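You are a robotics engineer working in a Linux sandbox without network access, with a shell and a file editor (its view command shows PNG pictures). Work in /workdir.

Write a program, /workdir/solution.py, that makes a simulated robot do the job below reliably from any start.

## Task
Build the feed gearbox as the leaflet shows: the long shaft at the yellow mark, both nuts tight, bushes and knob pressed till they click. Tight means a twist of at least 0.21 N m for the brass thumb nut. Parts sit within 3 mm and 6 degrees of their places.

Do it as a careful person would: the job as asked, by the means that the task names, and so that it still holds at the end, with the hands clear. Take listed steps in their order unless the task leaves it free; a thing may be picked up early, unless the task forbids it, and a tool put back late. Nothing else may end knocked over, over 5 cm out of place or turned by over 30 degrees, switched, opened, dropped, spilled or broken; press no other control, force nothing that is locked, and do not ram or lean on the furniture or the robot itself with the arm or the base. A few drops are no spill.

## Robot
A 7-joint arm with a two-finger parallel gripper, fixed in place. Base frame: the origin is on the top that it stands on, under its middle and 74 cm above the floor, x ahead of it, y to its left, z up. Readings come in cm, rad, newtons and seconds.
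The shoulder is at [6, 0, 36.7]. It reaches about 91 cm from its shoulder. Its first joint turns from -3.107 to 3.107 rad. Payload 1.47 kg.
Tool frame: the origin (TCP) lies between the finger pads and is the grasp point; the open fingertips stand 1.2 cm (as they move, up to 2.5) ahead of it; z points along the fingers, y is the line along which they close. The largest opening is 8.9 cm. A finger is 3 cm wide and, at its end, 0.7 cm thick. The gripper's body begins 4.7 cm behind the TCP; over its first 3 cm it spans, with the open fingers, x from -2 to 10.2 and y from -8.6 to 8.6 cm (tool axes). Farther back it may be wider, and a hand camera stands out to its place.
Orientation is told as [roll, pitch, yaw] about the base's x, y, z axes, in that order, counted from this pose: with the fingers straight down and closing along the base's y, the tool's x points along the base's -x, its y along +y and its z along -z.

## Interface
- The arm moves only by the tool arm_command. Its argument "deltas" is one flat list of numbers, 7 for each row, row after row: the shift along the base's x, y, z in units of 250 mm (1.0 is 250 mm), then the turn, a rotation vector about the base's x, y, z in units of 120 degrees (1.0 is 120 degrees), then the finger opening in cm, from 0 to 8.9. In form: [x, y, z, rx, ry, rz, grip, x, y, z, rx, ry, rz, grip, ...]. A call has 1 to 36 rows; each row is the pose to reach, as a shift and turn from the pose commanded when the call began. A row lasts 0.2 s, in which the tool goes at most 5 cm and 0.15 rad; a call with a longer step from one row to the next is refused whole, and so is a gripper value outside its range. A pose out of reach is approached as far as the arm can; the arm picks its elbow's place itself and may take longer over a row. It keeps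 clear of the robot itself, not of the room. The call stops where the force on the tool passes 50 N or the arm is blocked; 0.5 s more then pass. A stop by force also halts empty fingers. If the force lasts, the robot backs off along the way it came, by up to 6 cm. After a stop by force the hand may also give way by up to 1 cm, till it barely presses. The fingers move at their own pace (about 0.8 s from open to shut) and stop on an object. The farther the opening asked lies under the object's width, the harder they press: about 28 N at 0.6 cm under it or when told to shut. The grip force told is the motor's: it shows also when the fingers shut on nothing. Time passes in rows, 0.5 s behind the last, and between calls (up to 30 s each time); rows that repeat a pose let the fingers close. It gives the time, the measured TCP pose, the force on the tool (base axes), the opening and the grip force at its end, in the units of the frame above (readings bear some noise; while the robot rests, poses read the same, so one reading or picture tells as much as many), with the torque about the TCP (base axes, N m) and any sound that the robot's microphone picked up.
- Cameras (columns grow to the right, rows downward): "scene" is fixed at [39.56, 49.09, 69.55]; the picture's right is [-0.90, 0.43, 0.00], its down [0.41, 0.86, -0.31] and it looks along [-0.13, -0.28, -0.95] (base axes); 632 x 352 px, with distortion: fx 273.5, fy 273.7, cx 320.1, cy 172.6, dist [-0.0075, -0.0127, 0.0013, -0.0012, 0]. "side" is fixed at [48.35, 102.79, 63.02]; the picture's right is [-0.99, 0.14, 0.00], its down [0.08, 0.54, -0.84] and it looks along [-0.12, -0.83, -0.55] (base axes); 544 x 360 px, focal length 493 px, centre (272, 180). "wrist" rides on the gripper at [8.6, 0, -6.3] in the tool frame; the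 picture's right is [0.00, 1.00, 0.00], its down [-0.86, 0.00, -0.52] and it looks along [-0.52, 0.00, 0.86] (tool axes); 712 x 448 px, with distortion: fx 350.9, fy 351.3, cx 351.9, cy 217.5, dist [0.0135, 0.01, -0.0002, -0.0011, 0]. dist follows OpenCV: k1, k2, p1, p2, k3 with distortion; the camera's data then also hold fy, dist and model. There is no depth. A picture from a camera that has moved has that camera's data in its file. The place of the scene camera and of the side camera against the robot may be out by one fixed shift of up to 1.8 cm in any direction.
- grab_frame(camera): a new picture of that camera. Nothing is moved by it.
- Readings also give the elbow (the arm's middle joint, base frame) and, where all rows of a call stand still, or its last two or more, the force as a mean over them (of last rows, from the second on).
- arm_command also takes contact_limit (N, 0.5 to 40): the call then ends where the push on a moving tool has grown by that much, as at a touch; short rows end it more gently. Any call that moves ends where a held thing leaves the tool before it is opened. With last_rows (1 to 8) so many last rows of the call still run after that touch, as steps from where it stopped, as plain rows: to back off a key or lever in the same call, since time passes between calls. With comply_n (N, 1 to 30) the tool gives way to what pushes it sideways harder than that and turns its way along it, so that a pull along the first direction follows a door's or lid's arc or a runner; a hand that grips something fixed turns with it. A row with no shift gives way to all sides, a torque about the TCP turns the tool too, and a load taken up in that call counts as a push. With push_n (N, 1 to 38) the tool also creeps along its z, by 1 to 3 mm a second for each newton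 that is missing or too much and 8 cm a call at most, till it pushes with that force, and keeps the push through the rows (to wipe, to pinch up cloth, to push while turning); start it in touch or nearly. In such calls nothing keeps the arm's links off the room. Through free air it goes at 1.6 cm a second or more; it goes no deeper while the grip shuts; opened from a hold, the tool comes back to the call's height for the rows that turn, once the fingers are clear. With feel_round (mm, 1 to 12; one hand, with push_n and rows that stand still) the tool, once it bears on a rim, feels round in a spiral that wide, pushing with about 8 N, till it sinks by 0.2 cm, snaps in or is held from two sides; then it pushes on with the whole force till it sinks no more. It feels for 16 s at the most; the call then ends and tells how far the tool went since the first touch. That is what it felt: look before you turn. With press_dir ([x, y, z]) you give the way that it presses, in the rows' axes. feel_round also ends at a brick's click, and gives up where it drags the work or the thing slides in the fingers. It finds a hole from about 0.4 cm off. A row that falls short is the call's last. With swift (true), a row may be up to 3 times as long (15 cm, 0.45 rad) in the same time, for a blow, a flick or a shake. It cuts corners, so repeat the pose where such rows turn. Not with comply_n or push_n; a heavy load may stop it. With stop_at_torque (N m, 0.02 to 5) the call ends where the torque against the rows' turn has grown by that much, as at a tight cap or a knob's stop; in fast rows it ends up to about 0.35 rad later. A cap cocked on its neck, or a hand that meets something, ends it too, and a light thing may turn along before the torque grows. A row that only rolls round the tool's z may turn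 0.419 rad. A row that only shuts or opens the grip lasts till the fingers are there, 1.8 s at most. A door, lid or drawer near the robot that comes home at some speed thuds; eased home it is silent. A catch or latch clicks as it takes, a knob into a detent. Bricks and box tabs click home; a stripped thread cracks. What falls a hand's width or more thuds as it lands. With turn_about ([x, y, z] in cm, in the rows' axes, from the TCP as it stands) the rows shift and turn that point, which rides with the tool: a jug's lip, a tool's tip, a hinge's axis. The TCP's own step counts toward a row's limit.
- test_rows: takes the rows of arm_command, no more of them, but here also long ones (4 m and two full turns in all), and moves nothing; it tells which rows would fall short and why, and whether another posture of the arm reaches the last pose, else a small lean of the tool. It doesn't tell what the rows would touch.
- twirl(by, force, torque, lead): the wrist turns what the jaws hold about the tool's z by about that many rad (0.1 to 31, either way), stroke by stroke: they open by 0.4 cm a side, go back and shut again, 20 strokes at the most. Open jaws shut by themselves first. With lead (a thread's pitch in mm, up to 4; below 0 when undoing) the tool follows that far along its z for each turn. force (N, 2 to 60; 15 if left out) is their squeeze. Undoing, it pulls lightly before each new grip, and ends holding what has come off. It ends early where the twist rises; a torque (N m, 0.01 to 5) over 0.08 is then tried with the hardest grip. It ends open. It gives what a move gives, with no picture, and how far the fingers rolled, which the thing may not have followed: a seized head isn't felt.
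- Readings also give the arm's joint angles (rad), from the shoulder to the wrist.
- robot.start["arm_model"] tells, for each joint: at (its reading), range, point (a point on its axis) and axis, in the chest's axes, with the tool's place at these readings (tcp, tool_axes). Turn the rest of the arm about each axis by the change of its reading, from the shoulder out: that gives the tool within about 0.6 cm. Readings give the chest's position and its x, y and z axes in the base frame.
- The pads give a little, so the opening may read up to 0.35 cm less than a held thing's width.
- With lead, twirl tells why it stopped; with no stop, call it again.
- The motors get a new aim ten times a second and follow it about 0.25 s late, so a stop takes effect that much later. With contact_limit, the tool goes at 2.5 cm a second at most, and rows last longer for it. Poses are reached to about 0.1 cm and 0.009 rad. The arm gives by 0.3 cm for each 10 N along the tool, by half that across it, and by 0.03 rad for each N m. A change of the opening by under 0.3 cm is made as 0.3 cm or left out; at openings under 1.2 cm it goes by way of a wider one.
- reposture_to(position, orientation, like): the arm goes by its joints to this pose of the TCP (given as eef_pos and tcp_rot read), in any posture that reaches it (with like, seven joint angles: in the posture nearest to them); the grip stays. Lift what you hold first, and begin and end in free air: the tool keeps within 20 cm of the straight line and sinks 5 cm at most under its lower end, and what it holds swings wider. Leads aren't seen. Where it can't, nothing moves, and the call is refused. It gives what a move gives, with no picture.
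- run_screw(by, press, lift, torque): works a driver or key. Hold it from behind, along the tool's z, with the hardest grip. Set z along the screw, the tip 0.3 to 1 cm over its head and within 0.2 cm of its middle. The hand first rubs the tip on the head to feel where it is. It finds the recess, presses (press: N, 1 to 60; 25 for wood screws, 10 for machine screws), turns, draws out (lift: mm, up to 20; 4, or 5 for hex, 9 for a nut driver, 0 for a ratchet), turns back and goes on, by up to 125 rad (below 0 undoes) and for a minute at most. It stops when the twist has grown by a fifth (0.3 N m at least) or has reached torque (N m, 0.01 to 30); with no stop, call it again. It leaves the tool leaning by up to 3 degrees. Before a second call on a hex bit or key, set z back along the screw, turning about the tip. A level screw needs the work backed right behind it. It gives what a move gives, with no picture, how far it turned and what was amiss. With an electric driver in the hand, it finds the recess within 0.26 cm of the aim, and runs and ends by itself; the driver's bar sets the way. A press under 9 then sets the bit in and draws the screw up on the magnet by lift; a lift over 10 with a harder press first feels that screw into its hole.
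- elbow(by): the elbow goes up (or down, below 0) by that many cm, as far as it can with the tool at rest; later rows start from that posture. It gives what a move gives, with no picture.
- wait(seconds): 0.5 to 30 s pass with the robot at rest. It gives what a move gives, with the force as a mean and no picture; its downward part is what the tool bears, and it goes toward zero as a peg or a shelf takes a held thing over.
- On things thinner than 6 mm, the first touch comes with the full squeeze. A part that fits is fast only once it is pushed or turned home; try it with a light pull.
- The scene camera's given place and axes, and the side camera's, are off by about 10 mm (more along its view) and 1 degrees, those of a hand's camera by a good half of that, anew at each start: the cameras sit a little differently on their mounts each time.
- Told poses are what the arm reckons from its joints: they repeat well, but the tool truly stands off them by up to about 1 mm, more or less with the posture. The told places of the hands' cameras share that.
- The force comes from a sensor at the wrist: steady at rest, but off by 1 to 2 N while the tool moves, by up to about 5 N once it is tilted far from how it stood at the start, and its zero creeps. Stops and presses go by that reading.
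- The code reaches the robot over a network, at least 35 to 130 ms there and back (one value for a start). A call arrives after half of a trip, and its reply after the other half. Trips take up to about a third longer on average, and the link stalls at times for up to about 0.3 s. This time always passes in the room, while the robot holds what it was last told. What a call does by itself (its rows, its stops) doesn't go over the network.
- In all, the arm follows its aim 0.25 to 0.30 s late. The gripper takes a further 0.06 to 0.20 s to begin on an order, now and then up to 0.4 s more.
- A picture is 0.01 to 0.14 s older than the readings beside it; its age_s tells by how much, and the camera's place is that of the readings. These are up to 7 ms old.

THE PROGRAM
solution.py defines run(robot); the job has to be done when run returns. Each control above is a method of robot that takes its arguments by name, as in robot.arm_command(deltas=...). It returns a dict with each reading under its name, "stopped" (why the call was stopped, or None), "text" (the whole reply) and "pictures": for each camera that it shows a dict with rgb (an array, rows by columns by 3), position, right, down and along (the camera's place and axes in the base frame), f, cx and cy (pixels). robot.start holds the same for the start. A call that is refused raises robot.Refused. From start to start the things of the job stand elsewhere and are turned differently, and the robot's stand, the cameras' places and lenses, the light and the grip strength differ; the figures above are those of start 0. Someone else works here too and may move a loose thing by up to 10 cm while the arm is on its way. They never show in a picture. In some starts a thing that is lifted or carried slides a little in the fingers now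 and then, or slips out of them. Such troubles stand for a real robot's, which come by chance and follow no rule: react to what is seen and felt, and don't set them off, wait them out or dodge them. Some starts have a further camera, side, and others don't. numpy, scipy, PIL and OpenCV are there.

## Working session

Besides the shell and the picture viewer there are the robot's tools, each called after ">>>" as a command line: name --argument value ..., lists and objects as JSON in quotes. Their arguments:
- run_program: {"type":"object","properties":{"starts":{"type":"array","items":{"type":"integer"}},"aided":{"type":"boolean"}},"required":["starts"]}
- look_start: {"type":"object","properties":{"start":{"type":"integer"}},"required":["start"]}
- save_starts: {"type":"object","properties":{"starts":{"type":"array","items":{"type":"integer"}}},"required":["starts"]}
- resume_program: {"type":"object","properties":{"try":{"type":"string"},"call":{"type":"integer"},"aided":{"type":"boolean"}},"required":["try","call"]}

Start 0 reads:
clock: 0.0
eef_pos: [10.39, 35.41, 28.74]
tcp_rot: [0.0, 0.001, 0.0]
force: [0.0, 0.0, 0.0]
wrist_torque: [0.0, 0.0, 0.0]
gripper_width: 8.87
grip_force: 0.0
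joint angles: [1.332, -0.337, 0.11, 2.498, 0.044, 0.979, -1.731]
elbow: [4.3, -4.5, 66.08]
chest position: [0.0, -0.0, 36.69]
chest axes: [[1.0, 0.0002, 0.0], [-0.0002, 1.0, 0.0], [0.0, 0.0, 1.0]]
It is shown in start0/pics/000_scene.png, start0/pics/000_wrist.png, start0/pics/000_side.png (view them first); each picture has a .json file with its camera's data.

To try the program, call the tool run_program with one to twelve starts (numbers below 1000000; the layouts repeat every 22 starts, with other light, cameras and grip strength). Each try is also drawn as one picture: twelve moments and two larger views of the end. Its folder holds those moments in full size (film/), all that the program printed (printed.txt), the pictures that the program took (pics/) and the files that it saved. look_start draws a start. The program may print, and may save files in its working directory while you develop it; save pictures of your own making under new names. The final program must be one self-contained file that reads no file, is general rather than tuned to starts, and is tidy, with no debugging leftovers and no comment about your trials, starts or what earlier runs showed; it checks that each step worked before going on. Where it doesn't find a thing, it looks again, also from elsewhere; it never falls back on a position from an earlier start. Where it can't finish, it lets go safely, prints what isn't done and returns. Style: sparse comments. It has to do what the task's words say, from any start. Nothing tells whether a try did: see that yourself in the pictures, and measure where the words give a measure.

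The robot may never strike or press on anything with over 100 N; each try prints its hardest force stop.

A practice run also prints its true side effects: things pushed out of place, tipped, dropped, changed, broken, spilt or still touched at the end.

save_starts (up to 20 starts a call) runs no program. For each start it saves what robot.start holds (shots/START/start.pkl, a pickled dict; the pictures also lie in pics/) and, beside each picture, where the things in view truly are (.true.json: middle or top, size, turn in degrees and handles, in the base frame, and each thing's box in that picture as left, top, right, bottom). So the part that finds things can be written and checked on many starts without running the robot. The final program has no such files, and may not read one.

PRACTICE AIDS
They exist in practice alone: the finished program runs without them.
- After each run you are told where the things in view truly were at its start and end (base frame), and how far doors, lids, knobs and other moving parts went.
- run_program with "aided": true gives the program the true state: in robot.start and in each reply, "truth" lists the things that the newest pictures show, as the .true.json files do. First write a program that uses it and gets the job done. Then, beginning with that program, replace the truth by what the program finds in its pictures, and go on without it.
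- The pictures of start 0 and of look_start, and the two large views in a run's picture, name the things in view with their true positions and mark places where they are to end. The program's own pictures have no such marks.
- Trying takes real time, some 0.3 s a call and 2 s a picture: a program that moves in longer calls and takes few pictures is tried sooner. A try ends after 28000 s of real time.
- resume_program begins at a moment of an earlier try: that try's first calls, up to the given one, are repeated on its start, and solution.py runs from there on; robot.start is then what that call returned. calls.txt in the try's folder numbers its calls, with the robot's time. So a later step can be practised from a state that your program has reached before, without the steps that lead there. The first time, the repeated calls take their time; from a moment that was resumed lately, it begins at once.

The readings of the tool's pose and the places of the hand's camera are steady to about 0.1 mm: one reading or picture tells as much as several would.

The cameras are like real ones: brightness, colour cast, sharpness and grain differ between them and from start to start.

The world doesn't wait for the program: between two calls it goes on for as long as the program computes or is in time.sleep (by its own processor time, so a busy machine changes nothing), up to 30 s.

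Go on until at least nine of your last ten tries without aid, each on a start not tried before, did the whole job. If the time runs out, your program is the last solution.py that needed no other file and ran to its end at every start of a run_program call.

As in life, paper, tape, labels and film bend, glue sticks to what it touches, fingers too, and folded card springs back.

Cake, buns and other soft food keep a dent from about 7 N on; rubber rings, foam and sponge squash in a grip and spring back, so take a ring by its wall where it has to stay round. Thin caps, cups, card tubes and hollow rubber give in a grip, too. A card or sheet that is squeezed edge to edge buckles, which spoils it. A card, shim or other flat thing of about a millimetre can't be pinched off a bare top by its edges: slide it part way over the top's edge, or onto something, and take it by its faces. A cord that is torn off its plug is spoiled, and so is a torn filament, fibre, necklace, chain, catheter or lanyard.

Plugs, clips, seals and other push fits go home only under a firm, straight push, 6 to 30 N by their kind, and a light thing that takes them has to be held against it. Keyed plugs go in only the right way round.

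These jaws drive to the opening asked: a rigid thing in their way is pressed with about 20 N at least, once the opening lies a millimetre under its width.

```bash
cd /workdir; ls -laR . | head -50; for f in start0/pics/*.json; do echo $f; cat $f; echo; done
```

```text
.:
total 16
drwxr-xr-x  4 agent agent 4096 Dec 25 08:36 .
drwxr-xr-x 22 root  root  4096 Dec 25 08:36 ..
drwxr-xr-x  2 agent agent 4096 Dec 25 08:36 pics
drwxr-xr-x  3 agent agent 4096 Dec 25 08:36 start0

./pics:
total 8
drwxr-xr-x 2 agent agent 4096 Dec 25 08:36 .
drwxr-xr-x 4 agent agent 4096 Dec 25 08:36 ..

./start0:
total 12
drwxr-xr-x 3 agent agent 4096 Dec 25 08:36 .
drwxr-xr-x 4 agent agent 4096 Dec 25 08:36 ..
drwxr-xr-x 2 agent agent 4096 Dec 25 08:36 pics

./start0/pics:
total 1136
drwxr-xr-x 2 agent agent   4096 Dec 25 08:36 .
drwxr-xr-x 3 agent agent   4096 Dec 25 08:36 ..
-rw-r--r-- 1 agent agent    274 Jan  1  1970 000_scene.json
-rw-r--r-- 1 agent agent 369101 Jan  1  1970 000_scene.png
-rw-r--r-- 1 agent agent    195 Jan  1  1970 000_side.json
-rw-r--r-- 1 agent agent 300522 Jan  1  1970 000_side.png
-rw-r--r-- 1 agent agent    268 Jan  1  1970 000_wrist.json
-rw-r--r-- 1 agent agent 465844 Jan  1  1970 000_wrist.png
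start0/pics/000_scene.json
{"position": [39.56, 49.09, 69.55], "right": [-0.9026, 0.4305, 0.0], "down": [0.4098, 0.8591, -0.3065], "along": [-0.1319, -0.2766, -0.9519], "f": 273.5, "cx": 320.1, "cy": 172.6, "fy": 273.7, "dist": [-0.0075, -0.0127, 0.0013, -0.0012, 0], "model": "radial", "age_s": 0.11}
start0/pics/000_side.json
{"position": [48.35, 102.79, 63.02], "right": [-0.9896, 0.144, 0.0], "down": [0.0789, 0.5421, -0.8366], "along": [-0.1205, -0.8279, -0.5478], "f": 493.4, "cx": 272.0, "cy": 180.0, "age_s": 0.101}
start0/pics/000_wrist.json
{"position": [1.71, 35.36, 35.05], "right": [-0.0008, 1.0, 0.0001], "down": [0.8559, 0.0007, 0.5171], "along": [0.5171, 0.0005, -0.8559], "f": 350.9, "cx": 351.9, "cy": 217.5, "fy": 351.3, "dist": [0.0135, 0.01, -0.0002, -0.0011, 0], "model": "radial", "age_s": 0.123}
```

View /workdir/start0/pics/000_scene.png

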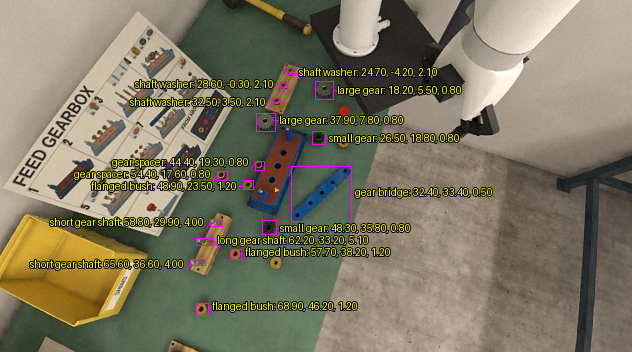

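View /workdir/start0/pics/000_wrist.png

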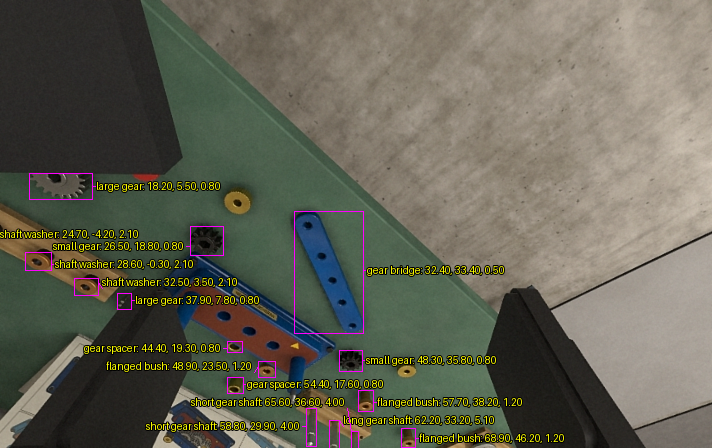

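View /workdir/start0/pics/000_side.png

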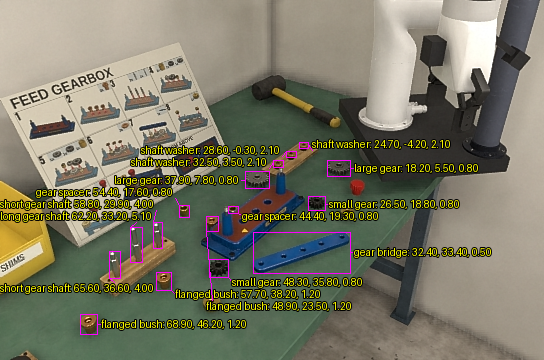

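>>> save_starts --starts '[0,1,2,3,4,5,6,7,8,9,10,11,12,13,14,15,16,17,18,19]'

```text
shots/0: start.pkl, pics/000_scene.true.json, pics/000_wrist.true.json, pics/000_side.true.json
shots/1: start.pkl, pics/000_scene.true.json, pics/000_wrist.true.json, pics/000_side.true.json
shots/2: start.pkl, pics/000_scene.true.json, pics/000_wrist.true.json, pics/000_side.true.json
shots/3: start.pkl, pics/000_scene.true.json, pics/000_wrist.true.json, pics/000_side.true.json
shots/4: start.pkl, pics/000_scene.true.json, pics/000_wrist.true.json, pics/000_side.true.json
shots/5: start.pkl, pics/000_scene.true.json, pics/000_wrist.true.json, pics/000_side.true.json
shots/6: start.pkl, pics/000_scene.true.json, pics/000_wrist.true.json, pics/000_side.true.json
shots/7: start.pkl, pics/000_scene.true.json, pics/000_wrist.true.json, pics/000_side.true.json
shots/8: start.pkl, pics/000_scene.true.json, pics/000_wrist.true.json, pics/000_side.true.json
shots/9: start.pkl, pics/000_scene.true.json, pics/000_wrist.true.json, pics/000_side.true.json
shots/10: start.pkl, pics/000_scene.true.json, pics/000_wrist.true.json, pics/000_side.true.json
shots/11: start.pkl, pics/000_scene.true.json, pics/000_wrist.true.json, pics/000_side.true.json
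shots/12: start.pkl, pics/000_scene.true.json, pics/000_wrist.true.json, pics/000_side.true.json
shots/13: start.pkl, pics/000_scene.true.json, pics/000_wrist.true.json, pics/000_side.true.json
shots/14: start.pkl, pics/000_scene.true.json, pics/000_wrist.true.json, pics/000_side.true.json
shots/15: start.pkl, pics/000_scene.true.json, pics/000_wrist.true.json, pics/000_side.true.json
shots/16: start.pkl, pics/000_scene.true.json, pics/000_wrist.true.json, pics/000_side.true.json
shots/17: start.pkl, pics/000_scene.true.json, pics/000_wrist.true.json, pics/000_side.true.json
shots/18: start.pkl, pics/000_scene.true.json, pics/000_wrist.true.json, pics/000_side.true.json
shots/19: start.pkl, pics/000_scene.true.json, pics/000_wrist.true.json, pics/000_side.true.json
```

```bash
cd /workdir; ls -R shots | head -40; nproc; free -g; python3 -c "import cv2, numpy, scipy; print(cv2.__version__, numpy.__version__, scipy.__version__)"; python3 --version; pip list 2>/dev/null
```

```text
shots:
0
1
10
11
12
13
14
15
16
17
18
19
2
3
4
5
6
7
8
9

shots/0:
pics
start.pkl

shots/0/pics:
000_scene.json
000_scene.png
000_scene.true.json
000_side.json
000_side.png
000_side.true.json
000_wrist.json
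000_wrist.png
000_wrist.true.json

shots/1:
pics
start.pkl
2
               total        used        free      shared  buff/cache   available
Mem:               3           0           3           0           0           3
Swap:              0           0           0
4.12.0 2.3.5 1.16.1
Python 3.13.15
```

```bash
cd /workdir; cat shots/0/pics/000_scene.true.json; echo; python3 -c "
import pickle
s=pickle.load(open('shots/0/start.pkl','rb'))
for k,v in s.items():
    if k=='pictures':
        for c,p in v.items(): print(c,{a:(b if a!='rgb' else b.shape) for a,b in p.items()})
    else: print(k,':',v)
"
```

```text
{"time_s": 0.0, "things": [{"name": "long gear shaft", "centre": [62.2, 33.2, 5.1], "size": [1.1, 1.3, 9.0], "yaw": -135.0, "tilt": 0, "foot_top_z": [0.6, 9.6], "box": [196, 238, 213, 245]}, {"name": "shaft washer", "centre": [32.5, 3.5, 2.1], "size": [2.4, 2.4, 0.4], "yaw": -135.0, "tilt": 0, "foot_top_z": [1.9, 2.3], "box": [272, 97, 280, 105]}, {"name": "short gear shaft", "centre": [65.6, 36.6, 4.0], "size": [1.1, 1.3, 6.9], "yaw": -135.0, "tilt": 0, "foot_top_z": [0.6, 7.5], "box": [190, 259, 205, 265]}, {"name": "shaft washer", "centre": [28.6, -0.3, 2.1], "size": [2.4, 2.4, 0.4], "yaw": -135.0, "tilt": 0, "foot_top_z": [1.9, 2.3], "box": [280, 81, 287, 89]}, {"name": "short gear shaft", "centre": [58.8, 29.9, 4.0], "size": [1.1, 1.3, 6.9], "yaw": -135.0, "tilt": 0, "foot_top_z": [0.6, 7.5], "box": [210, 219, 222, 226]}, {"name": "shaft washer", "centre": [24.7, -4.2, 2.1], "size": [2.4, 2.4, 0.4], "yaw": -135.0, "tilt": 0, "foot_top_z": [1.9, 2.3], "box": [287, 67, 295, 74]}, {"name": "small gear", "centre": [26.5, 18.8, 0.8], "size": [3.4, 3.4, 1.6], "yaw": -117.0, "tilt": 0, "foot_top_z": [0.0, 1.6], "box": [312, 131, 325, 144]}, {"name": "large gear",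 "centre": [18.2, 5.5, 0.8], "size": [5.4, 5.4, 1.6], "yaw": -172.0, "tilt": 0, "foot_top_z": [0.0, 1.6], "box": [315, 81, 333, 99]}, {"name": "small gear", "centre": [48.3, 35.8, 0.8], "size": [3.4, 3.4, 1.6], "yaw": 136.0, "tilt": 0, "foot_top_z": [0.0, 1.6], "box": [262, 220, 276, 234]}, {"name": "large gear", "centre": [37.9, 7.8, 0.8], "size": [5.4, 5.4, 1.6], "yaw": -36.0, "tilt": 0, "foot_top_z": [0.0, 1.6], "box": [256, 113, 275, 131]}, {"name": "gear spacer", "centre": [44.4, 19.3, 0.8], "size": [2.0, 2.0, 1.6], "yaw": -43.0, "tilt": 0, "foot_top_z": [0.0, 1.6], "box": [255, 161, 264, 170]}, {"name": "gear spacer", "centre": [54.4, 17.6, 0.8], "size": [2.0, 2.0, 1.6], "yaw": 134.0, "tilt": 0, "foot_top_z": [0.0, 1.6], "box": [217, 171, 227, 180]}, {"name": "gear bridge", "centre": [32.4, 33.4, 0.5], "size": [20.0, 3.0, 1.0], "yaw": -162.0, "tilt": 0, "foot_top_z": [0.0, 1.0], "box": [291, 166, 351, 221]}, {"name": "flanged bush", "centre": [68.9, 46.2, 1.2], "size": [2.4, 2.4, 2.3], "yaw": 105.0, "tilt": 0, "foot_top_z": [0.0, 2.3], "box": [196, 303, 208, 315]}, {"name": "flanged bush", "centre": [57.7, 38.2, 1.2], "size": [2.4, 2.4, 2.3], "yaw": -163.0, "tilt": 0, "foot_top_z": [0.0, 2.3], "box": [230, 249, 241, 259]}, {"name": "flanged bush", "centre": [48.9, 23.5, 1.2], "size": [2.4, 2.4, 2.3], "yaw": 72.0, "tilt": 0, "foot_top_z": [0.0, 2.3], "box": [243, 180, 253, 189]}]}
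stopped : None
text : clock: 0.0
eef_pos: [10.39, 35.41, 28.74]
tcp_rot: [0.0, 0.001, 0.0]
force: [0.0, 0.0, 0.0]
wrist_torque: [0.0, 0.0, 0.0]
gripper_width: 8.87
grip_force: 0.0
joint angles: [1.332, -0.337, 0.11, 2.498, 0.044, 0.979, -1.731]
elbow: [4.3, -4.5, 66.08]
chest position: [0.0, -0.0, 36.69]
chest axes: [[1.0, 0.0002, 0.0], [-0.0002, 1.0, 0.0], [0.0, 0.0, 1.0]]
clock : 0.0
eef_pos : [10.39, 35.41, 28.74]
tcp_rot : [0.0, 0.001, 0.0]
force : [0.0, 0.0, 0.0]
wrist_torque : [0.0, 0.0, 0.0]
gripper_width : 8.87
grip_force : 0.0
joint angles : [1.332, -0.337, 0.11, 2.498, 0.044, 0.979, -1.731]
elbow : [4.3, -4.5, 66.08]
chest position : [0.0, -0.0, 36.69]
chest axes : [[1.0, 0.0002, 0.0], [-0.0002, 1.0, 0.0], [0.0, 0.0, 1.0]]
scene {'position': array([39.56, 49.09, 69.55]), 'right': array([-0.9026,  0.4305,  0.    ]), 'down': array([ 0.4098,  0.8591, -0.3065]), 'along': array([-0.1319, -0.2766, -0.9519]), 'f': 273.5, 'cx': 320.1, 'cy': 172.6, 'fy': 273.7, 'dist': array([-0.0075, -0.0127,  0.0013, -0.0012,  0.    ]), 'model': 'radial', 'age_s': 0.11, 'rgb': (352, 632, 3)}
wrist {'position': array([ 1.71, 35.36, 35.05]), 'right': array([-8.e-04,  1.e+00,  1.e-04]), 'down': array([8.559e-01, 7.000e-04, 5.171e-01]), 'along': array([ 5.171e-01,  5.000e-04, -8.559e-01]), 'f': 350.9, 'cx': 351.9, 'cy': 217.5, 'fy': 351.3, 'dist': array([ 0.0135,  0.01  , -0.0002, -0.0011,  0.    ]), 'model': 'radial', 'age_s': 0.123, 'rgb': (448, 712, 3)}
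side {'position': array([ 48.35, 102.79,  63.02]), 'right': array([-0.9896,  0.144 ,  0.    ]), 'down': array([ 0.0789,  0.5421, -0.8366]), 'along': array([-0.1205, -0.8279, -0.5478]), 'f': 493.4, 'cx': 272.0, 'cy': 180.0, 'age_s': 0.101, 'rgb': (360, 544, 3)}
arm_model : {'at': [1.33099, -0.3372, 0.11013, 2.49774, 0.04381, 0.97948, -1.73154], 'range': [[-3.05433, 3.05433], [-2.02458, 2.05949], [-3.05433, 3.05433], [-0.05236, 3.15905], [-3.05433, 3.05433], [-1.65806, 3.10669], [-3.05433, 3.05433]], 'point': [[6.0, 0.0, 0.0], [6.0, 0.0, 0.0], [3.7, -9.42, 27.65], [4.31, -4.49, 29.38], [9.2, 27.89, 16.72], [9.2, 27.89, 16.72], [10.41, 35.39, 7.02]], 'axis': [[0.0, 0.0, 1.0], [-0.9714, 0.2375, 0.0], [-0.0786, -0.3213, 0.9437], [-0.9901, 0.1354, -0.0363], [0.1325, 0.8196, -0.5574], [-0.9872, 0.1596, 0.0], [0.0, 0.0, -1.0]], 'slides': [False, False, False, False, False, False, False], 'tcp': [10.41, 35.39, -7.96], 'tool_axes': [[-1.0, -0.0004, 0.0], [-0.0004, 1.0, 0.0], [0.0, 0.0, -1.0]]}
```

```bash
cd /workdir; mkdir -p v; python3 -c "
import cv2,numpy as np
for n in ['scene','side']:
    im=cv2.imread(f'shots/0/pics/000_{n}.png'); cv2.imwrite(f'v/{n}0.png',cv2.resize(im,None,fx=2.5,fy=2.5,interpolation=cv2.INTER_CUBIC))
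"
```

```text
(no output)
```

View /workdir/v/side0.png

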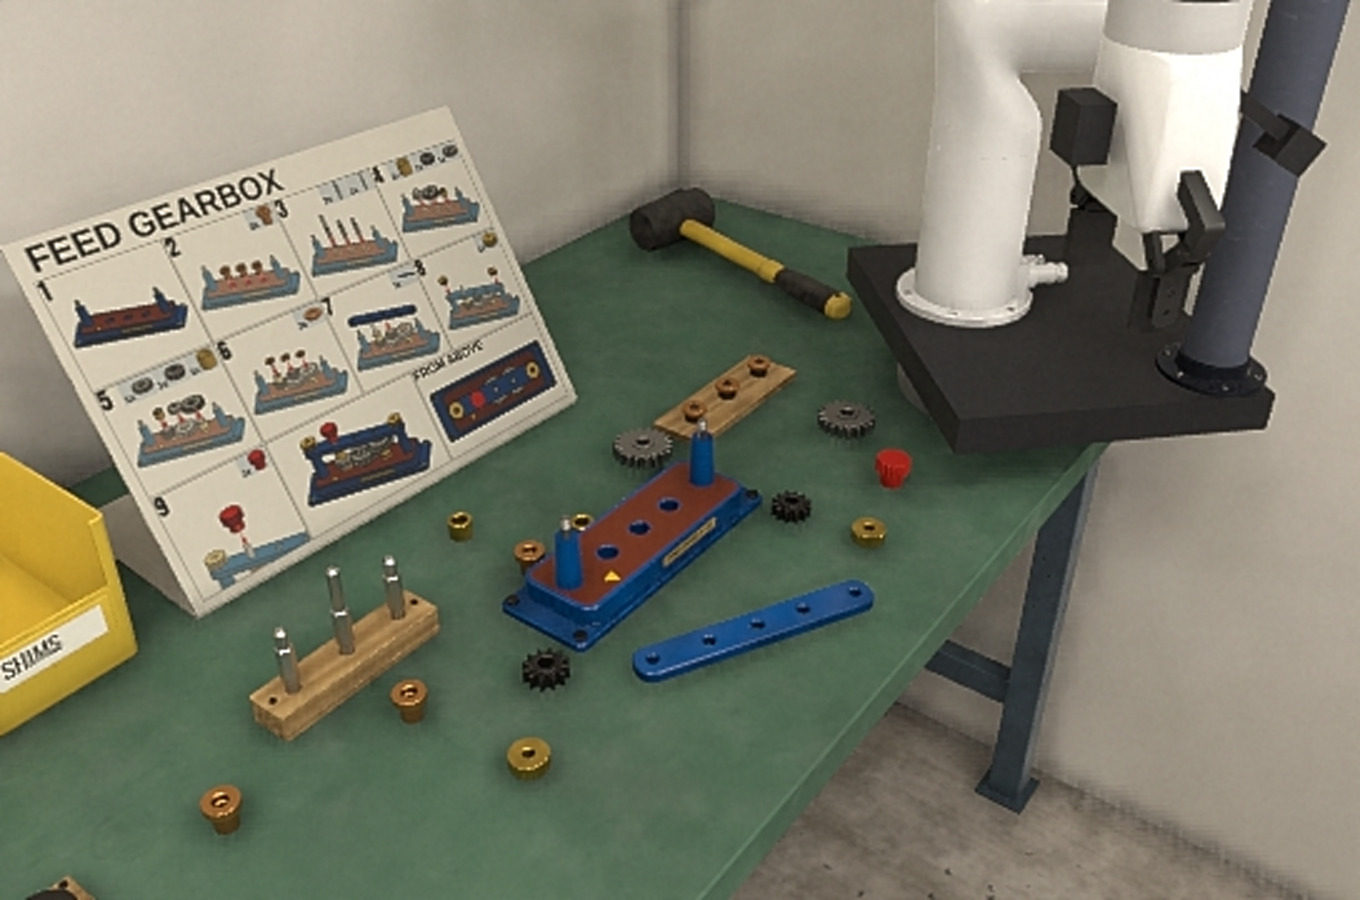

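```bash
cd /workdir; python3 -c "
import cv2,numpy as np,os
for k in range(0,20,6):
    ims=[cv2.imread(f'shots/{i}/pics/000_scene.png') for i in range(k,min(k+6,20))]
    print([i.shape for i in ims])
    ims=[cv2.resize(i,(790,440),interpolation=cv2.INTER_CUBIC) for i in ims]
    while len(ims)<6: ims.append(ims[0]*0)
    cv2.imwrite(f'v/m{k}.png',np.vstack([np.hstack(ims[j:j+2]) for j in (0,2,4)]))
"
```

```text
[(352, 632, 3), (352, 632, 3), (352, 632, 3), (352, 632, 3), (352, 632, 3), (352, 632, 3)]
[(352, 632, 3), (352, 632, 3), (352, 632, 3), (352, 632, 3), (352, 632, 3), (352, 632, 3)]
[(352, 632, 3), (352, 632, 3), (352, 632, 3), (352, 632, 3), (352, 632, 3), (352, 632, 3)]
[(352, 632, 3), (352, 632, 3)]
```

View /workdir/v/m0.png

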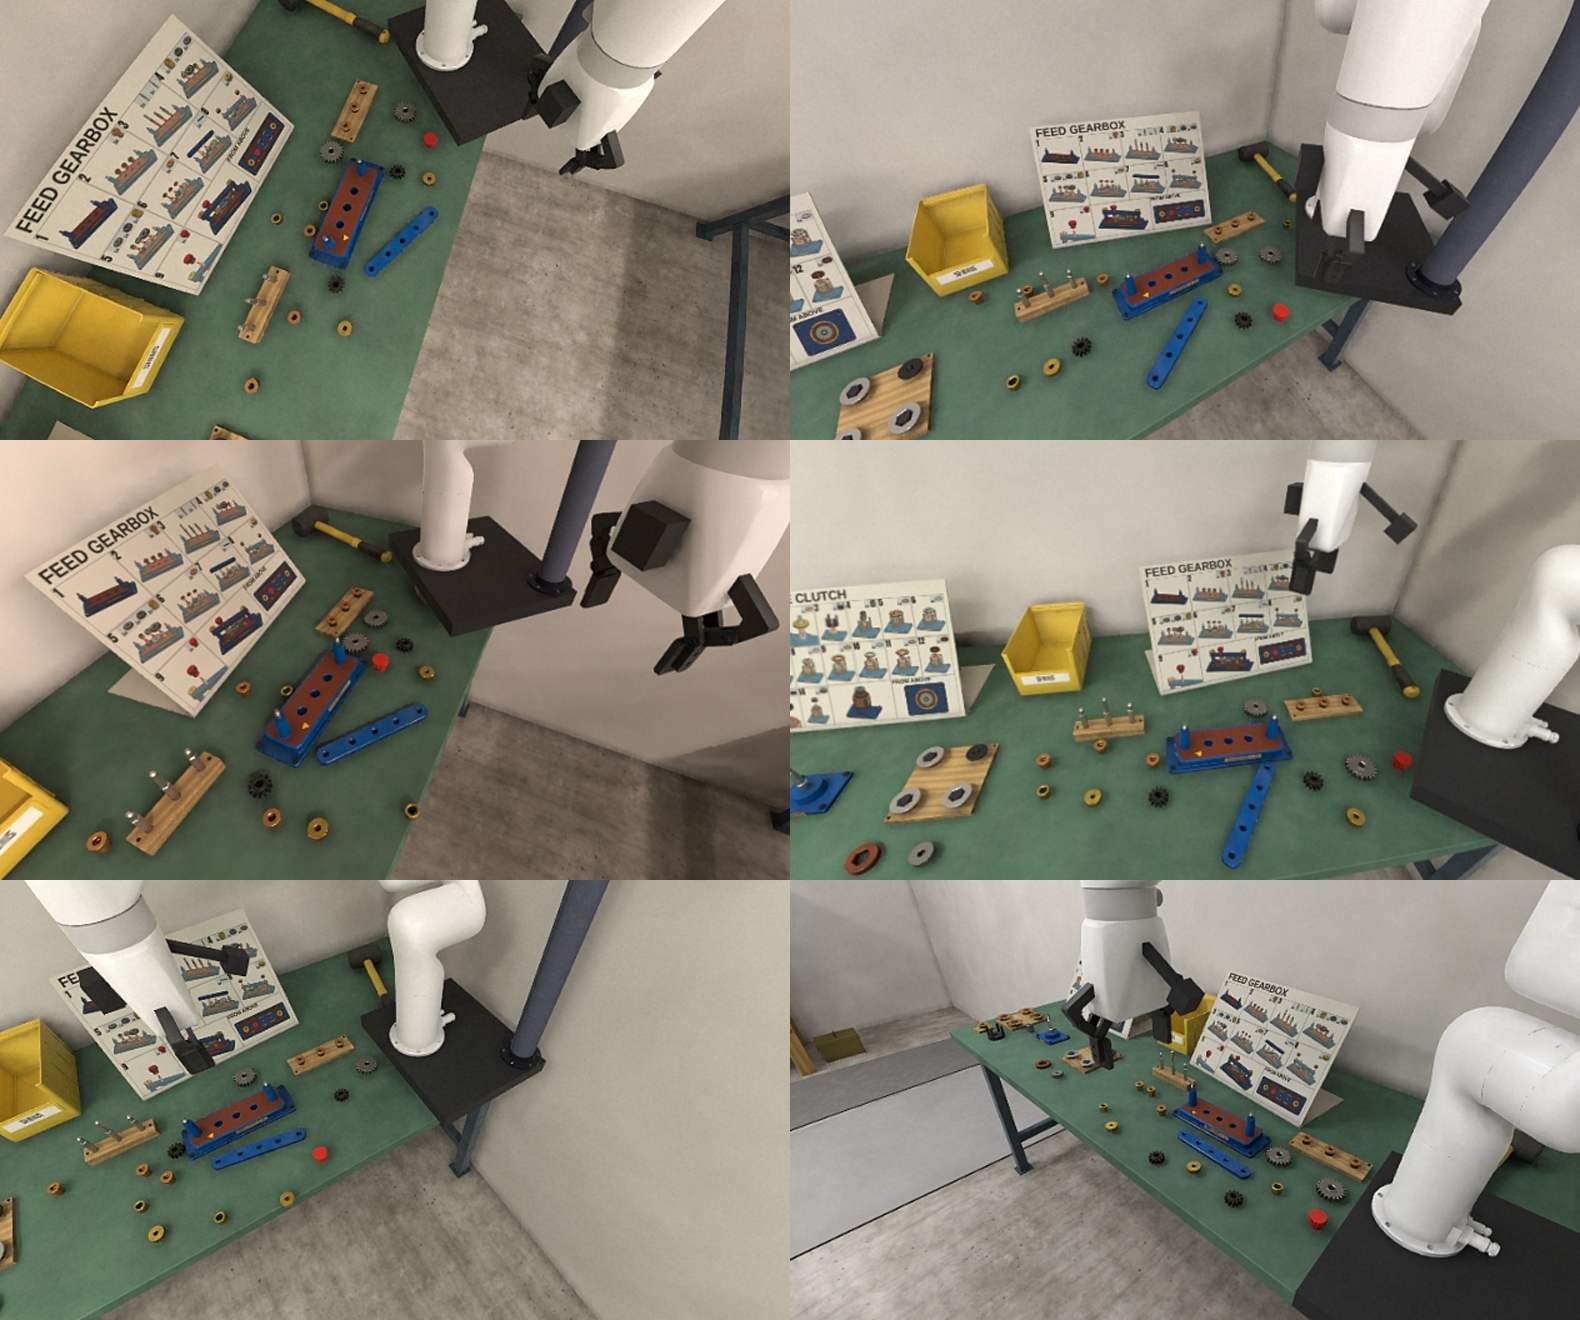

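View /workdir/v/m6.png

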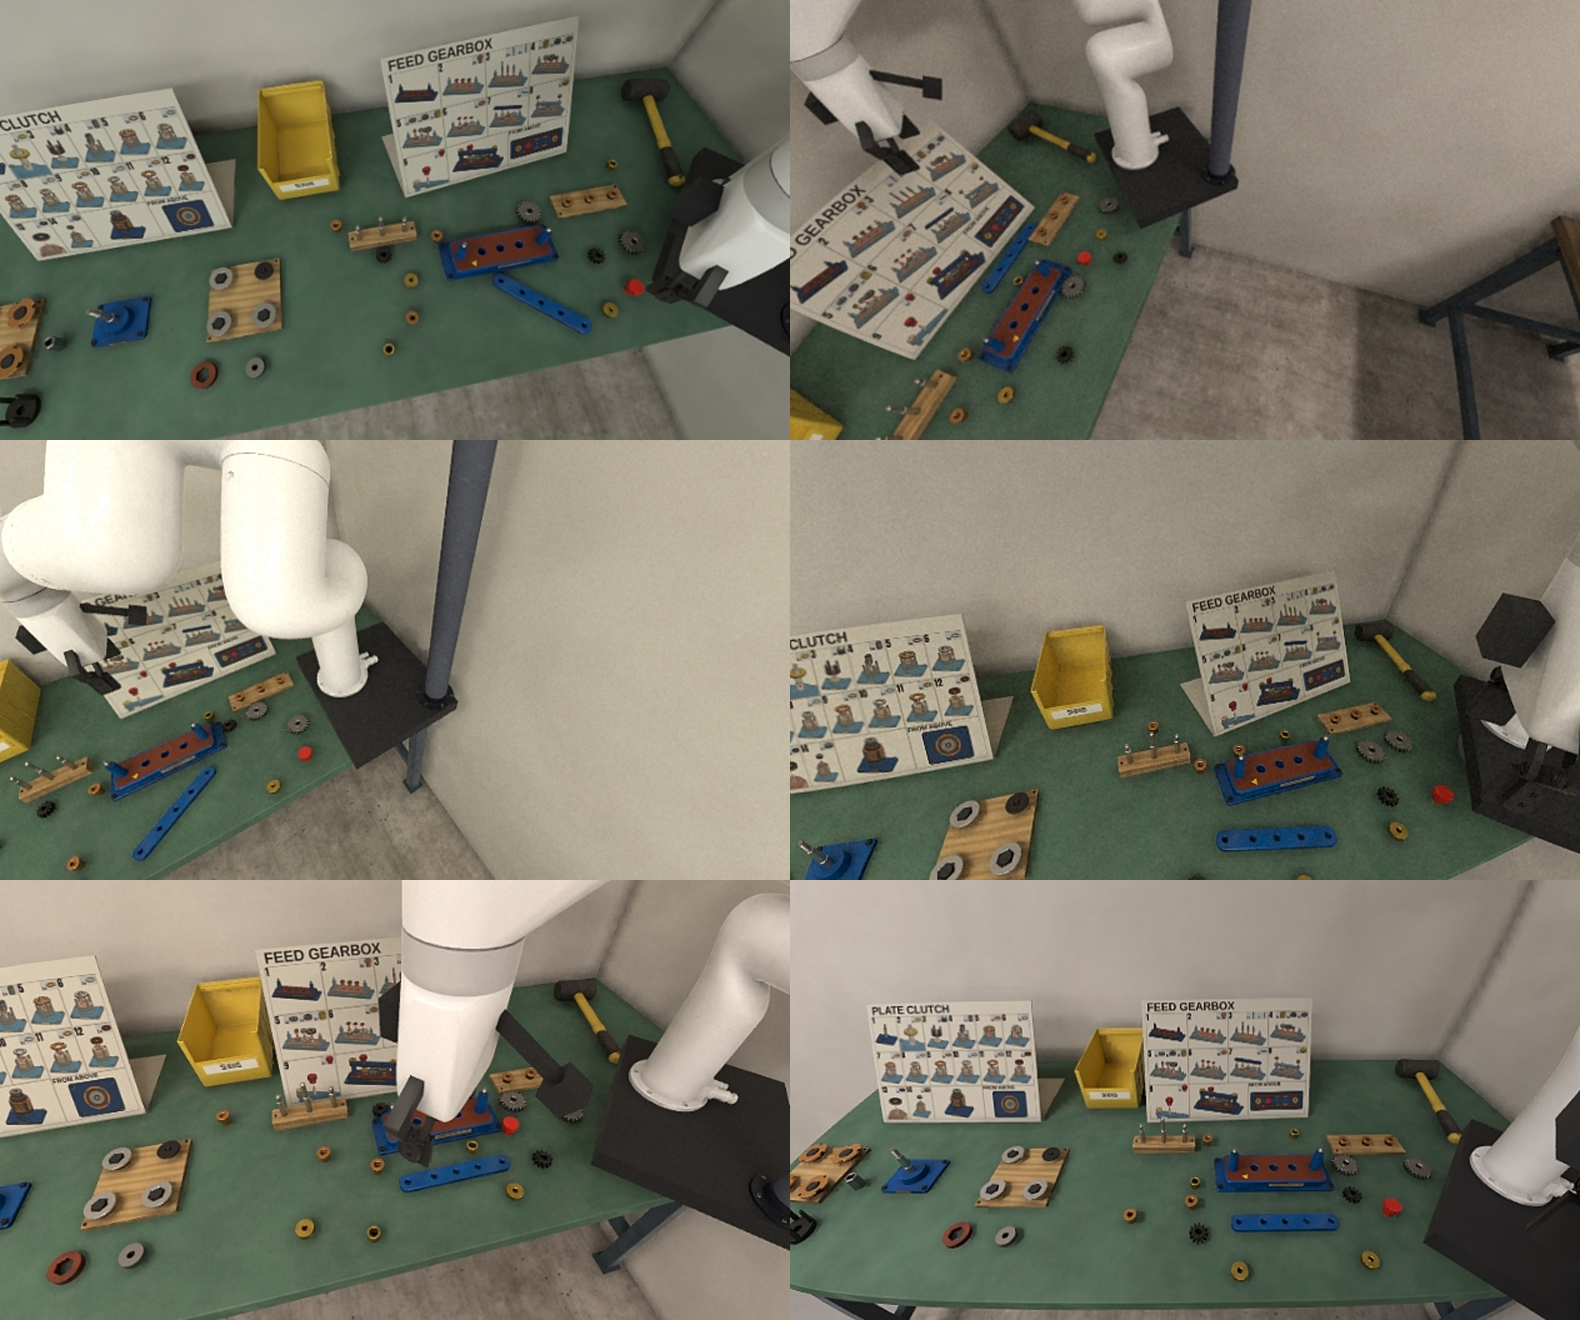

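```bash
cd /workdir; python3 -c "
import json,pickle,glob
names=set()
for i in range(20):
    s=pickle.load(open(f'shots/{i}/start.pkl','rb'))
    d={}
    for f in glob.glob(f'shots/{i}/pics/*.true.json'):
        j=json.load(open(f))
        for t in j['things']:
            d[(t['name'],tuple(t.get('centre',t.get('top'))))]=t; names.add(t['name'])
    print(i,s['eef_pos'],s['tcp_rot'],list(s['pictures']),s['pictures']['scene']['position'],s['chest position'], s['joint angles'])
    print('   ',' | '.join(f'{k[0].replace(\"gear \",\"\").replace(\"flanged \",\"\").replace(\"shaft washer\",\"w\")} {k[1][0]},{k[1][1]}'+(f' y{d[k][\"yaw\"]}' if 'bridge' in k[0] or 'long' in k[0] else '') for k in sorted(d)))
print(names)
"
```

```text
0 [10.39, 35.41, 28.74] [0.0, 0.001, 0.0] ['scene', 'wrist', 'side'] [39.56 49.09 69.55] [0.0, -0.0, 36.69] [1.332, -0.337, 0.11, 2.498, 0.044, 0.979, -1.731]
    bush 48.9,23.5 | bush 57.7,38.2 | bush 68.9,46.2 | bridge 32.4,33.4 y-162.0 | spacer 44.4,19.3 | spacer 54.4,17.6 | large gear 18.2,5.5 | large gear 37.9,7.8 | long shaft 62.2,33.2 y-135.0 | w 24.7,-4.2 | w 28.6,-0.3 | w 32.5,3.5 | short shaft 58.8,29.9 | short shaft 65.6,36.6 | small gear 26.5,18.8 | small gear 48.3,35.8
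1 [14.1, 33.48, 29.1] [0.0, 0.0, 0.0] ['scene', 'wrist', 'side'] [22.68 62.54 54.6 ] [-0.0, 0.01, 36.72] [1.216, -0.387, 0.11, 2.529, 0.049, 0.998, -1.85]
    bush 54.1,26.2 | bush 68.4,33.2 | bush 78.3,37.4 | bridge 33.7,34.4 y78.0 | spacer 15.0,-4.2 | spacer 58.6,50.0 | large gear 18.6,8.4 | large gear 28.7,11.7 | long shaft 62.2,33.2 y-135.0 | w 24.7,-4.2 | w 28.6,-0.3 | w 32.5,3.5 | short shaft 58.8,29.9 | short shaft 65.6,36.6 | small gear 22.5,27.8 | small gear 50.8,41.0
2 [10.38, 48.01, 30.99] [0.0, 0.0, 0.0] ['scene', 'wrist', 'side'] [39.17 62.86 54.33] [-0.01, -0.0, 36.69] [1.391, 0.058, 0.091, 2.025, -0.005, 1.059, -1.658]
    bush 49.9,40.9 | bush 51.7,16.0 | bush 72.1,36.1 | bridge 32.3,32.2 y-172.0 | spacer 31.4,46.5 | spacer 44.6,18.9 | large gear 23.3,5.3 | large gear 29.6,10.9 | long shaft 62.2,33.2 y-135.0 | w 24.7,-4.2 | w 28.6,-0.3 | w 32.5,3.5 | short shaft 58.8,29.9 | short shaft 65.6,36.6 | small gear 20.3,14.9 | small gear 51.1,35.0
3 [37.57, 15.01, 34.86] [0.002, -0.002, -0.002] ['scene', 'wrist', 'side'] [23.59 62.88 54.73] [-0.07, -0.1, 36.69] [1.262, -0.564, -0.689, 2.372, -0.367, 1.243, -2.363]
    bush 52.7,37.6 | bush 63.1,41.3 | bush 69.0,50.0 | bridge 33.6,34.0 y-81.0 | spacer 34.8,-0.2 | spacer 64.0,53.6 | large gear 20.9,14.9 | large gear 44.0,12.9 | long shaft 65.7,36.7 y-135.0 | w 28.2,-0.8 | w 32.1,3.1 | w 36.0,7.0 | short shaft 62.3,33.3 | short shaft 69.1,40.1 | small gear 27.0,23.0 | small gear 47.4,42.0
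4 [46.0, 4.98, 35.88] [0.0, 0.0, -0.002] ['scene', 'wrist', 'side'] [39.   48.44 69.97] [-0.11, -0.0, 36.72] [1.576, -0.778, -1.121, 2.149, -0.691, 1.438, -2.429]
    bush 65.5,-1.1 | bush 69.4,-5.5 | bush 85.8,-11.0 | bridge 47.4,1.8 y170.0 | spacer 58.8,12.3 | spacer 71.5,1.8 | large gear 16.8,-5.8 | large gear 43.9,-18.7 | long shaft 72.4,-15.5 y180.0 | w 19.4,-15.5 | w 24.9,-15.5 | w 30.4,-15.5 | short shaft 67.6,-15.5 | short shaft 77.2,-15.5 | small gear 26.3,-1.1 | small gear 62.9,-7.1
5 [41.18, 21.39, 34.4] [0.0, 0.0, 0.0] ['scene', 'wrist', 'side'] [ 6.91 47.98 54.92] [0.02, -0.0, 36.71] [0.915, -0.216, -0.342, 2.208, -0.08, 1.138, -2.527]
    bush 62.7,-1.7 | bush 71.3,-5.8 | bush 75.7,-5.5 | bridge 44.1,1.1 y179.0 | spacer 28.0,0.7 | spacer 75.2,7.1 | large gear 20.2,-6.0 | large gear 32.5,-7.4 | long shaft 72.5,-15.5 y180.0 | w 19.5,-15.5 | w 25.0,-15.5 | w 30.5,-15.5 | short shaft 67.7,-15.5 | short shaft 77.3,-15.5 | small gear 32.8,8.2 | small gear 51.6,10.4
6 [21.7, 32.37, 29.41] [-0.002, 0.0, 0.0] ['scene', 'wrist', 'side'] [40.87 63.71 69.79] [-0.07, -0.09, 36.7] [0.761, -0.347, 0.337, 2.47, 0.133, 1.007, -2.133]
    bush 47.3,51.2 | bush 52.4,34.0 | bush 71.7,44.2 | bridge 28.0,34.3 y3.0 | spacer 27.4,-6.1 | spacer 47.8,58.3 | large gear 16.9,11.4 | large gear 38.5,17.0 | long shaft 62.1,40.2 y-135.0 | w 24.7,2.7 | w 28.6,6.6 | w 32.5,10.5 | short shaft 58.7,36.8 | short shaft 65.5,43.6 | small gear 22.3,18.7 | small gear 59.4,43.7
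7 [45.86, 6.22, 34.34] [0.0, 0.0, -0.002] ['scene', 'wrist', 'side'] [21.11 63.26 70.03] [-0.06, -0.09, 36.69] [1.585, -0.745, -1.141, 2.185, -0.679, 1.377, -2.414]
    bush 56.5,29.9 | bush 58.8,40.7 | bush 64.8,51.6 | bridge 44.8,9.7 y45.0 | spacer 44.0,17.9 | spacer 45.1,54.1 | large gear 17.7,6.3 | large gear 32.9,25.2 | long shaft 65.7,36.7 y-135.0 | w 28.2,-0.8 | w 32.1,3.1 | w 36.0,7.0 | short shaft 62.3,33.3 | short shaft 69.1,40.1 | small gear 20.6,23.0 | small gear 38.4,38.9
8 [45.14, -10.16, 28.18] [0.0, 0.0, 0.0] ['scene', 'wrist', 'side'] [20.79 48.08 70.3 ] [-0.11, 0.02, 36.72] [-1.812, -0.948, 1.279, 2.272, 0.916, 1.37, 2.175]
    bush 63.4,-7.4 | bush 67.3,7.1 | bush 86.1,-5.7 | bridge 48.9,6.1 y34.0 | spacer 38.7,-14.4 | spacer 67.6,11.5 | large gear 20.0,0.5 | large gear 27.7,-9.2 | long shaft 72.4,-15.5 y180.0 | w 19.4,-15.5 | w 24.9,-15.5 | w 30.4,-15.5 | short shaft 67.6,-15.5 | short shaft 77.2,-15.5 | small gear 34.9,-8.7 | small gear 74.2,-9.0
9 [26.58, 38.03, 33.99] [0.002, -0.002, -0.001] ['scene', 'wrist', 'side'] [41.38 62.72 54.74] [0.0, 0.0, 36.71] [0.901, -0.134, 0.168, 2.149, 0.024, 1.124, -2.086]
    bush 51.8,26.5 | bush 56.9,33.6 | bush 70.7,30.5 | bridge 39.7,38.2 y33.0 | spacer 43.6,55.1 | spacer 44.8,17.1 | large gear 22.9,5.8 | large gear 27.9,11.8 | long shaft 65.8,36.8 y-135.0 | w 28.3,-0.7 | w 32.2,3.2 | w 36.1,7.1 | short shaft 62.4,33.4 | short shaft 69.1,40.2 | small gear 24.1,20.9 | small gear 47.7,51.2
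10 [31.72, 41.96, 27.71] [0.0, 0.0, 0.0] ['scene', 'wrist', 'side'] [23.22 63.04 54.34] [0.01, 0.0, 36.7] [0.925, 0.126, 0.099, 2.039, -0.016, 0.979, -2.11]
    bush 44.0,36.6 | bush 53.5,39.5 | bush 75.6,43.0 | bridge 32.2,30.1 y-135.0 | spacer 31.9,23.8 | spacer 38.1,46.4 | large gear 18.8,5.6 | large gear 29.4,8.8 | long shaft 62.2,33.2 y-135.0 | w 24.7,-4.2 | w 28.6,-0.3 | w 32.5,3.5 | short shaft 58.8,29.9 | short shaft 65.6,36.6 | small gear 20.2,19.6 | small gear 51.2,24.9
11 [14.35, 46.09, 36.82] [0.0, 0.0, 0.0] ['scene', 'wrist', 'side'] [23.82 63.14 54.67] [-0.01, 0.0, 36.69] [1.279, -0.03, 0.112, 1.955, 0.003, 1.215, -1.752]
    bush 47.1,39.7 | bush 53.2,49.7 | bush 55.7,25.5 | bridge 32.2,30.1 y-135.0 | spacer 42.4,8.7 | spacer 49.9,35.8 | large gear 17.6,-1.0 | large gear 29.6,9.3 | long shaft 62.2,33.2 y-135.0 | w 24.7,-4.2 | w 28.6,-0.4 | w 32.5,3.5 | short shaft 58.8,29.8 | short shaft 65.6,36.6 | small gear 25.4,15.6 | small gear 42.2,42.9
12 [41.88, 13.04, 32.26] [0.0, 0.0, 0.0] ['scene', 'wrist', 'side'] [23.83 48.14 54.68] [-0.0, -0.01, 36.71] [0.932, -0.337, -0.534, 2.346, -0.19, 1.094, -2.632]
    bush 63.8,-3.3 | bush 74.5,4.8 | bush 82.4,0.0 | bridge 49.5,1.4 y172.0 | spacer 45.0,11.7 | spacer 65.2,9.1 | large gear 18.7,2.5 | large gear 30.0,-5.6 | long shaft 72.5,-15.5 y180.0 | w 19.5,-15.5 | w 25.0,-15.5 | w 30.5,-15.5 | short shaft 67.7,-15.5 | short shaft 77.3,-15.5 | small gear 33.9,2.2 | small gear 70.1,-9.1
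13 [15.24, 49.4, 29.73] [0.0, 0.0, 0.002] ['scene', 'wrist', 'side'] [38.88 63.24 54.14] [0.02, -0.0, 36.7] [1.285, 0.136, 0.106, 1.963, -0.016, 1.042, -1.745]
    bush 38.2,39.4 | bush 51.8,50.7 | bush 61.4,38.2 | bridge 29.8,26.7 y59.0 | spacer 32.4,-6.9 | spacer 71.8,41.2 | large gear 21.8,2.0 | large gear 41.2,10.9 | long shaft 62.2,33.2 y-135.0 | w 24.7,-4.2 | w 28.6,-0.3 | w 32.5,3.5 | short shaft 58.8,29.9 | short shaft 65.6,36.6 | small gear 26.5,12.9 | small gear 48.6,44.2
14 [39.67, 35.76, 37.81] [0.0, 0.0, 0.0] ['scene', 'wrist', 'side'] [41.48 63.24 54.33] [-0.0, 0.01, 36.71] [0.689, 0.044, 0.127, 1.841, -0.005, 1.257, -2.321]
    bush 49.0,24.2 | bush 53.2,42.5 | bush 63.2,55.3 | bridge 35.1,37.4 y58.0 | spacer 21.2,28.9 | spacer 32.0,-9.1 | large gear 17.0,2.9 | large gear 24.9,8.2 | long shaft 62.2,33.2 y-135.0 | w 24.7,-4.2 | w 28.6,-0.3 | w 32.5,3.5 | short shaft 58.8,29.9 | short shaft 65.6,36.6 | small gear 22.5,17.1 | small gear 44.1,35.8
15 [43.06, -16.94, 31.98] [0.0, 0.0, 0.0] ['scene', 'wrist', 'side'] [23.6  62.6  71.08] [-0.11, 0.0, 36.72] [-0.941, -0.22, 0.485, 2.267, 0.115, 1.072, 2.621]
    bush 62.3,-17.9 | bush 75.0,-6.7 | bush 79.9,-10.4 | bridge 47.8,6.5 y-33.0 | spacer 17.7,-23.5 | spacer 67.3,1.8 | large gear 18.2,-1.8 | large gear 27.7,-8.1 | long shaft 72.4,-15.5 y180.0 | w 19.4,-15.5 | w 24.9,-15.5 | w 30.4,-15.5 | short shaft 67.6,-15.5 | short shaft 77.2,-15.5 | small gear 26.5,0.7 | small gear 72.5,6.0
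16 [45.5, -8.64, 31.51] [-0.002, 0.0, 0.0] ['scene', 'wrist', 'side'] [22.81 47.17 55.17] [-0.12, -0.01, 36.71] [-1.766, -0.942, 1.206, 2.217, 0.866, 1.445, 2.225]
    bush 65.3,-8.5 | bush 72.8,-19.2 | bush 78.1,4.8 | bridge 47.0,0.1 y172.0 | spacer 32.1,1.7 | spacer 48.2,-14.7 | large gear 18.2,-4.7 | large gear 29.4,-6.0 | long shaft 72.4,-15.5 y180.0 | w 19.4,-15.5 | w 24.9,-15.5 | w 30.4,-15.5 | short shaft 67.6,-15.5 | short shaft 77.2,-15.5 | small gear 33.7,11.6 | small gear 70.3,-0.3
17 [43.63, 15.16, 31.08] [0.0, 0.0, 0.0] ['scene', 'wrist', 'side'] [39.56 49.27 69.46] [0.0, -0.02, 36.71] [1.292, -0.298, -0.85, 2.29, -0.255, 1.066, -2.552]
    bush 45.3,43.4 | bush 66.3,30.4 | bush 76.4,41.6 | bridge 29.6,37.6 y-152.0 | spacer 20.0,0.8 | spacer 50.6,33.3 | large gear 21.6,18.0 | large gear 28.6,9.0 | long shaft 62.2,33.2 y-135.0 | w 24.7,-4.2 | w 28.6,-0.4 | w 32.5,3.5 | short shaft 58.8,29.8 | short shaft 65.6,36.6 | small gear 29.1,22.0 | small gear 57.0,34.6
18 [27.02, 33.9, 35.68] [0.001, -0.002, 0.0] ['scene', 'wrist', 'side'] [ 7.17 49.24 54.32] [-0.01, -0.01, 36.72] [0.908, -0.258, 0.098, 2.224, 0.028, 1.173, -2.149]
    bush 47.6,33.4 | bush 51.1,16.0 | bush 55.9,44.5 | bridge 39.0,2.6 y48.0 | spacer 25.5,34.4 | spacer 58.1,17.9 | large gear 21.1,8.1 | large gear 27.4,13.2 | long shaft 62.2,33.2 y-135.0 | w 24.7,-4.2 | w 28.6,-0.4 | w 32.5,3.5 | short shaft 58.8,29.8 | short shaft 65.6,36.6 | small gear 34.5,26.2 | small gear 51.2,41.2
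19 [46.26, 3.41, 33.37] [0.004, 0.0, 0.003] ['scene', 'wrist', 'side'] [24.65 63.31 55.67] [-0.12, 0.01, 36.71] [1.141, -0.394, -0.949, 2.239, -0.344, 1.162, -2.775]
    bush 69.3,7.0 | bush 74.3,-10.0 | bush 75.3,-4.3 | bridge 47.7,0.4 y-166.0 | spacer 14.2,-14.4 | spacer 52.4,-17.8 | large gear 18.5,-3.1 | large gear 28.5,-9.6 | long shaft 72.4,-15.5 y-180.0 | w 19.4,-15.5 | w 24.9,-15.5 | w 30.4,-15.5 | short shaft 67.6,-15.5 | short shaft 77.2,-15.5 | small gear 31.0,8.2 | small gear 64.0,1.5
{'flanged bush', 'small gear', 'short gear shaft', 'shaft washer', 'gear spacer', 'gear bridge', 'long gear shaft', 'large gear'}
```

```bash
mkdir -p /workdir/dev && cd /workdir && cat > dev/base0.py <<'EOF'
import math, pickle
import numpy as np, cv2
from scipy.spatial.transform import Rotation as Rot
R0 = np.diag([-1.0, 1.0, -1.0])
def rot(rv): return Rot.from_rotvec(rv).as_matrix()
def rvec(R): return Rot.from_matrix(R).as_rotvec()
def Rz(a): return rot([0,0,a])
def toR(rpy): return Rot.from_euler('xyz', rpy).as_matrix() @ R0
class Arm:
    def __init__(s, robot):
        s.r = robot; s.last = robot.start; s.grip = 8.9; s.shots=[]
    @property
    def p(s): return np.array(s.last['eef_pos'], float)
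    @property
    def R(s): return toR(s.last['tcp_rot'])
    def go(s, p=None, R=None, grip=None, step=4.5, hold=1, **kw):
        p0, Ra = s.p, s.R
        p = p0 if p is None else np.array(p, float); R = Ra if R is None else R
        if grip is not None: s.grip = grip
        d = p-p0; w = rvec(R@Ra.T)
        n = max(1, int(math.ceil(max(np.linalg.norm(d)/step, np.linalg.norm(w)/0.14))))
        rows=[]
        for i in list(range(1,n+1))+[n]*hold:
            rows += list(d*i/n/25)+list(w*i/n/(2*math.pi/3))+[s.grip]
        s.last = s.r.arm_command(deltas=[float(x) for x in rows], **kw)
        print('go', np.round(p,2), '->', s.last['eef_pos'], s.last['tcp_rot'], 'F', s.last['force'], s.last['gripper_width'], s.last['stopped'])
        return s.last
    def shot(s, cam='wrist'):
        r = s.r.grab_frame(camera=cam)
        s.shots.append(dict(p=s.p, R=s.R, pic=r['pictures'][cam], cam=cam))
        return r
    def save(s): pickle.dump(s.shots, open('shots.pkl','wb'))
def look_pose(target, dist, heading, pitch):
    # camera looks at target; heading = azimuth of the view; pitch below the horizontal
    a = np.array([math.cos(heading)*math.cos(pitch), math.sin(heading)*math.cos(pitch), -math.sin(pitch)])
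    tilt = math.radians(58.86)-pitch
    R = Rz(heading) @ rot([0,-tilt,0]) @ R0
    cam = np.array(target)-a*dist
    return cam - R@np.array([8.6,0,-6.3]), R
EOF
python3 - <<'EOF'
import json,numpy as np,cv2
def ray(c,u,v):
    K=np.array([[c['f'],0,c['cx']],[0,c.get('fy',c['f']),c['cy']],[0,0,1]])
    x,y=cv2.undistortPoints(np.array([[[u,v]]],float),K,np.array(c.get('dist',[0]*5),float))[0,0]
    return np.array(c['position']),x*np.array(c['right'])+y*np.array(c['down'])+np.array(c['along'])
def tri(a,b):
    A=np.zeros((3,3));B=np.zeros(3)
    for o,d in (a,b):
        d=d/np.linalg.norm(d);M=np.eye(3)-np.outer(d,d);A+=M;B+=M@o
    return np.linalg.solve(A,B)
sc=json.load(open('shots/0/pics/000_scene.json'));sd=json.load(open('shots/0/pics/000_side.json'))
for a,b in [((197,294),(200,615)),((294,125),(577,400)),((169,15),(447,107)),((5,237),(-2,245)),((345,238),(612,577)),((346,208),(640,527))]:
    print(tri(ray(sc,a[0]*.8,a[1]*.8),ray(sd,b[0]/2.5,b[1]/2.5)).round(1))
EOF
```

```text
[73.9 26.3  0.5]
[43.  -1.5  0.8]
[ 53.1 -10.5  27.4]
[83.6 16.2 26.9]
[42.6 29.2  3.2]
[39.9 23.6  3.5]
```

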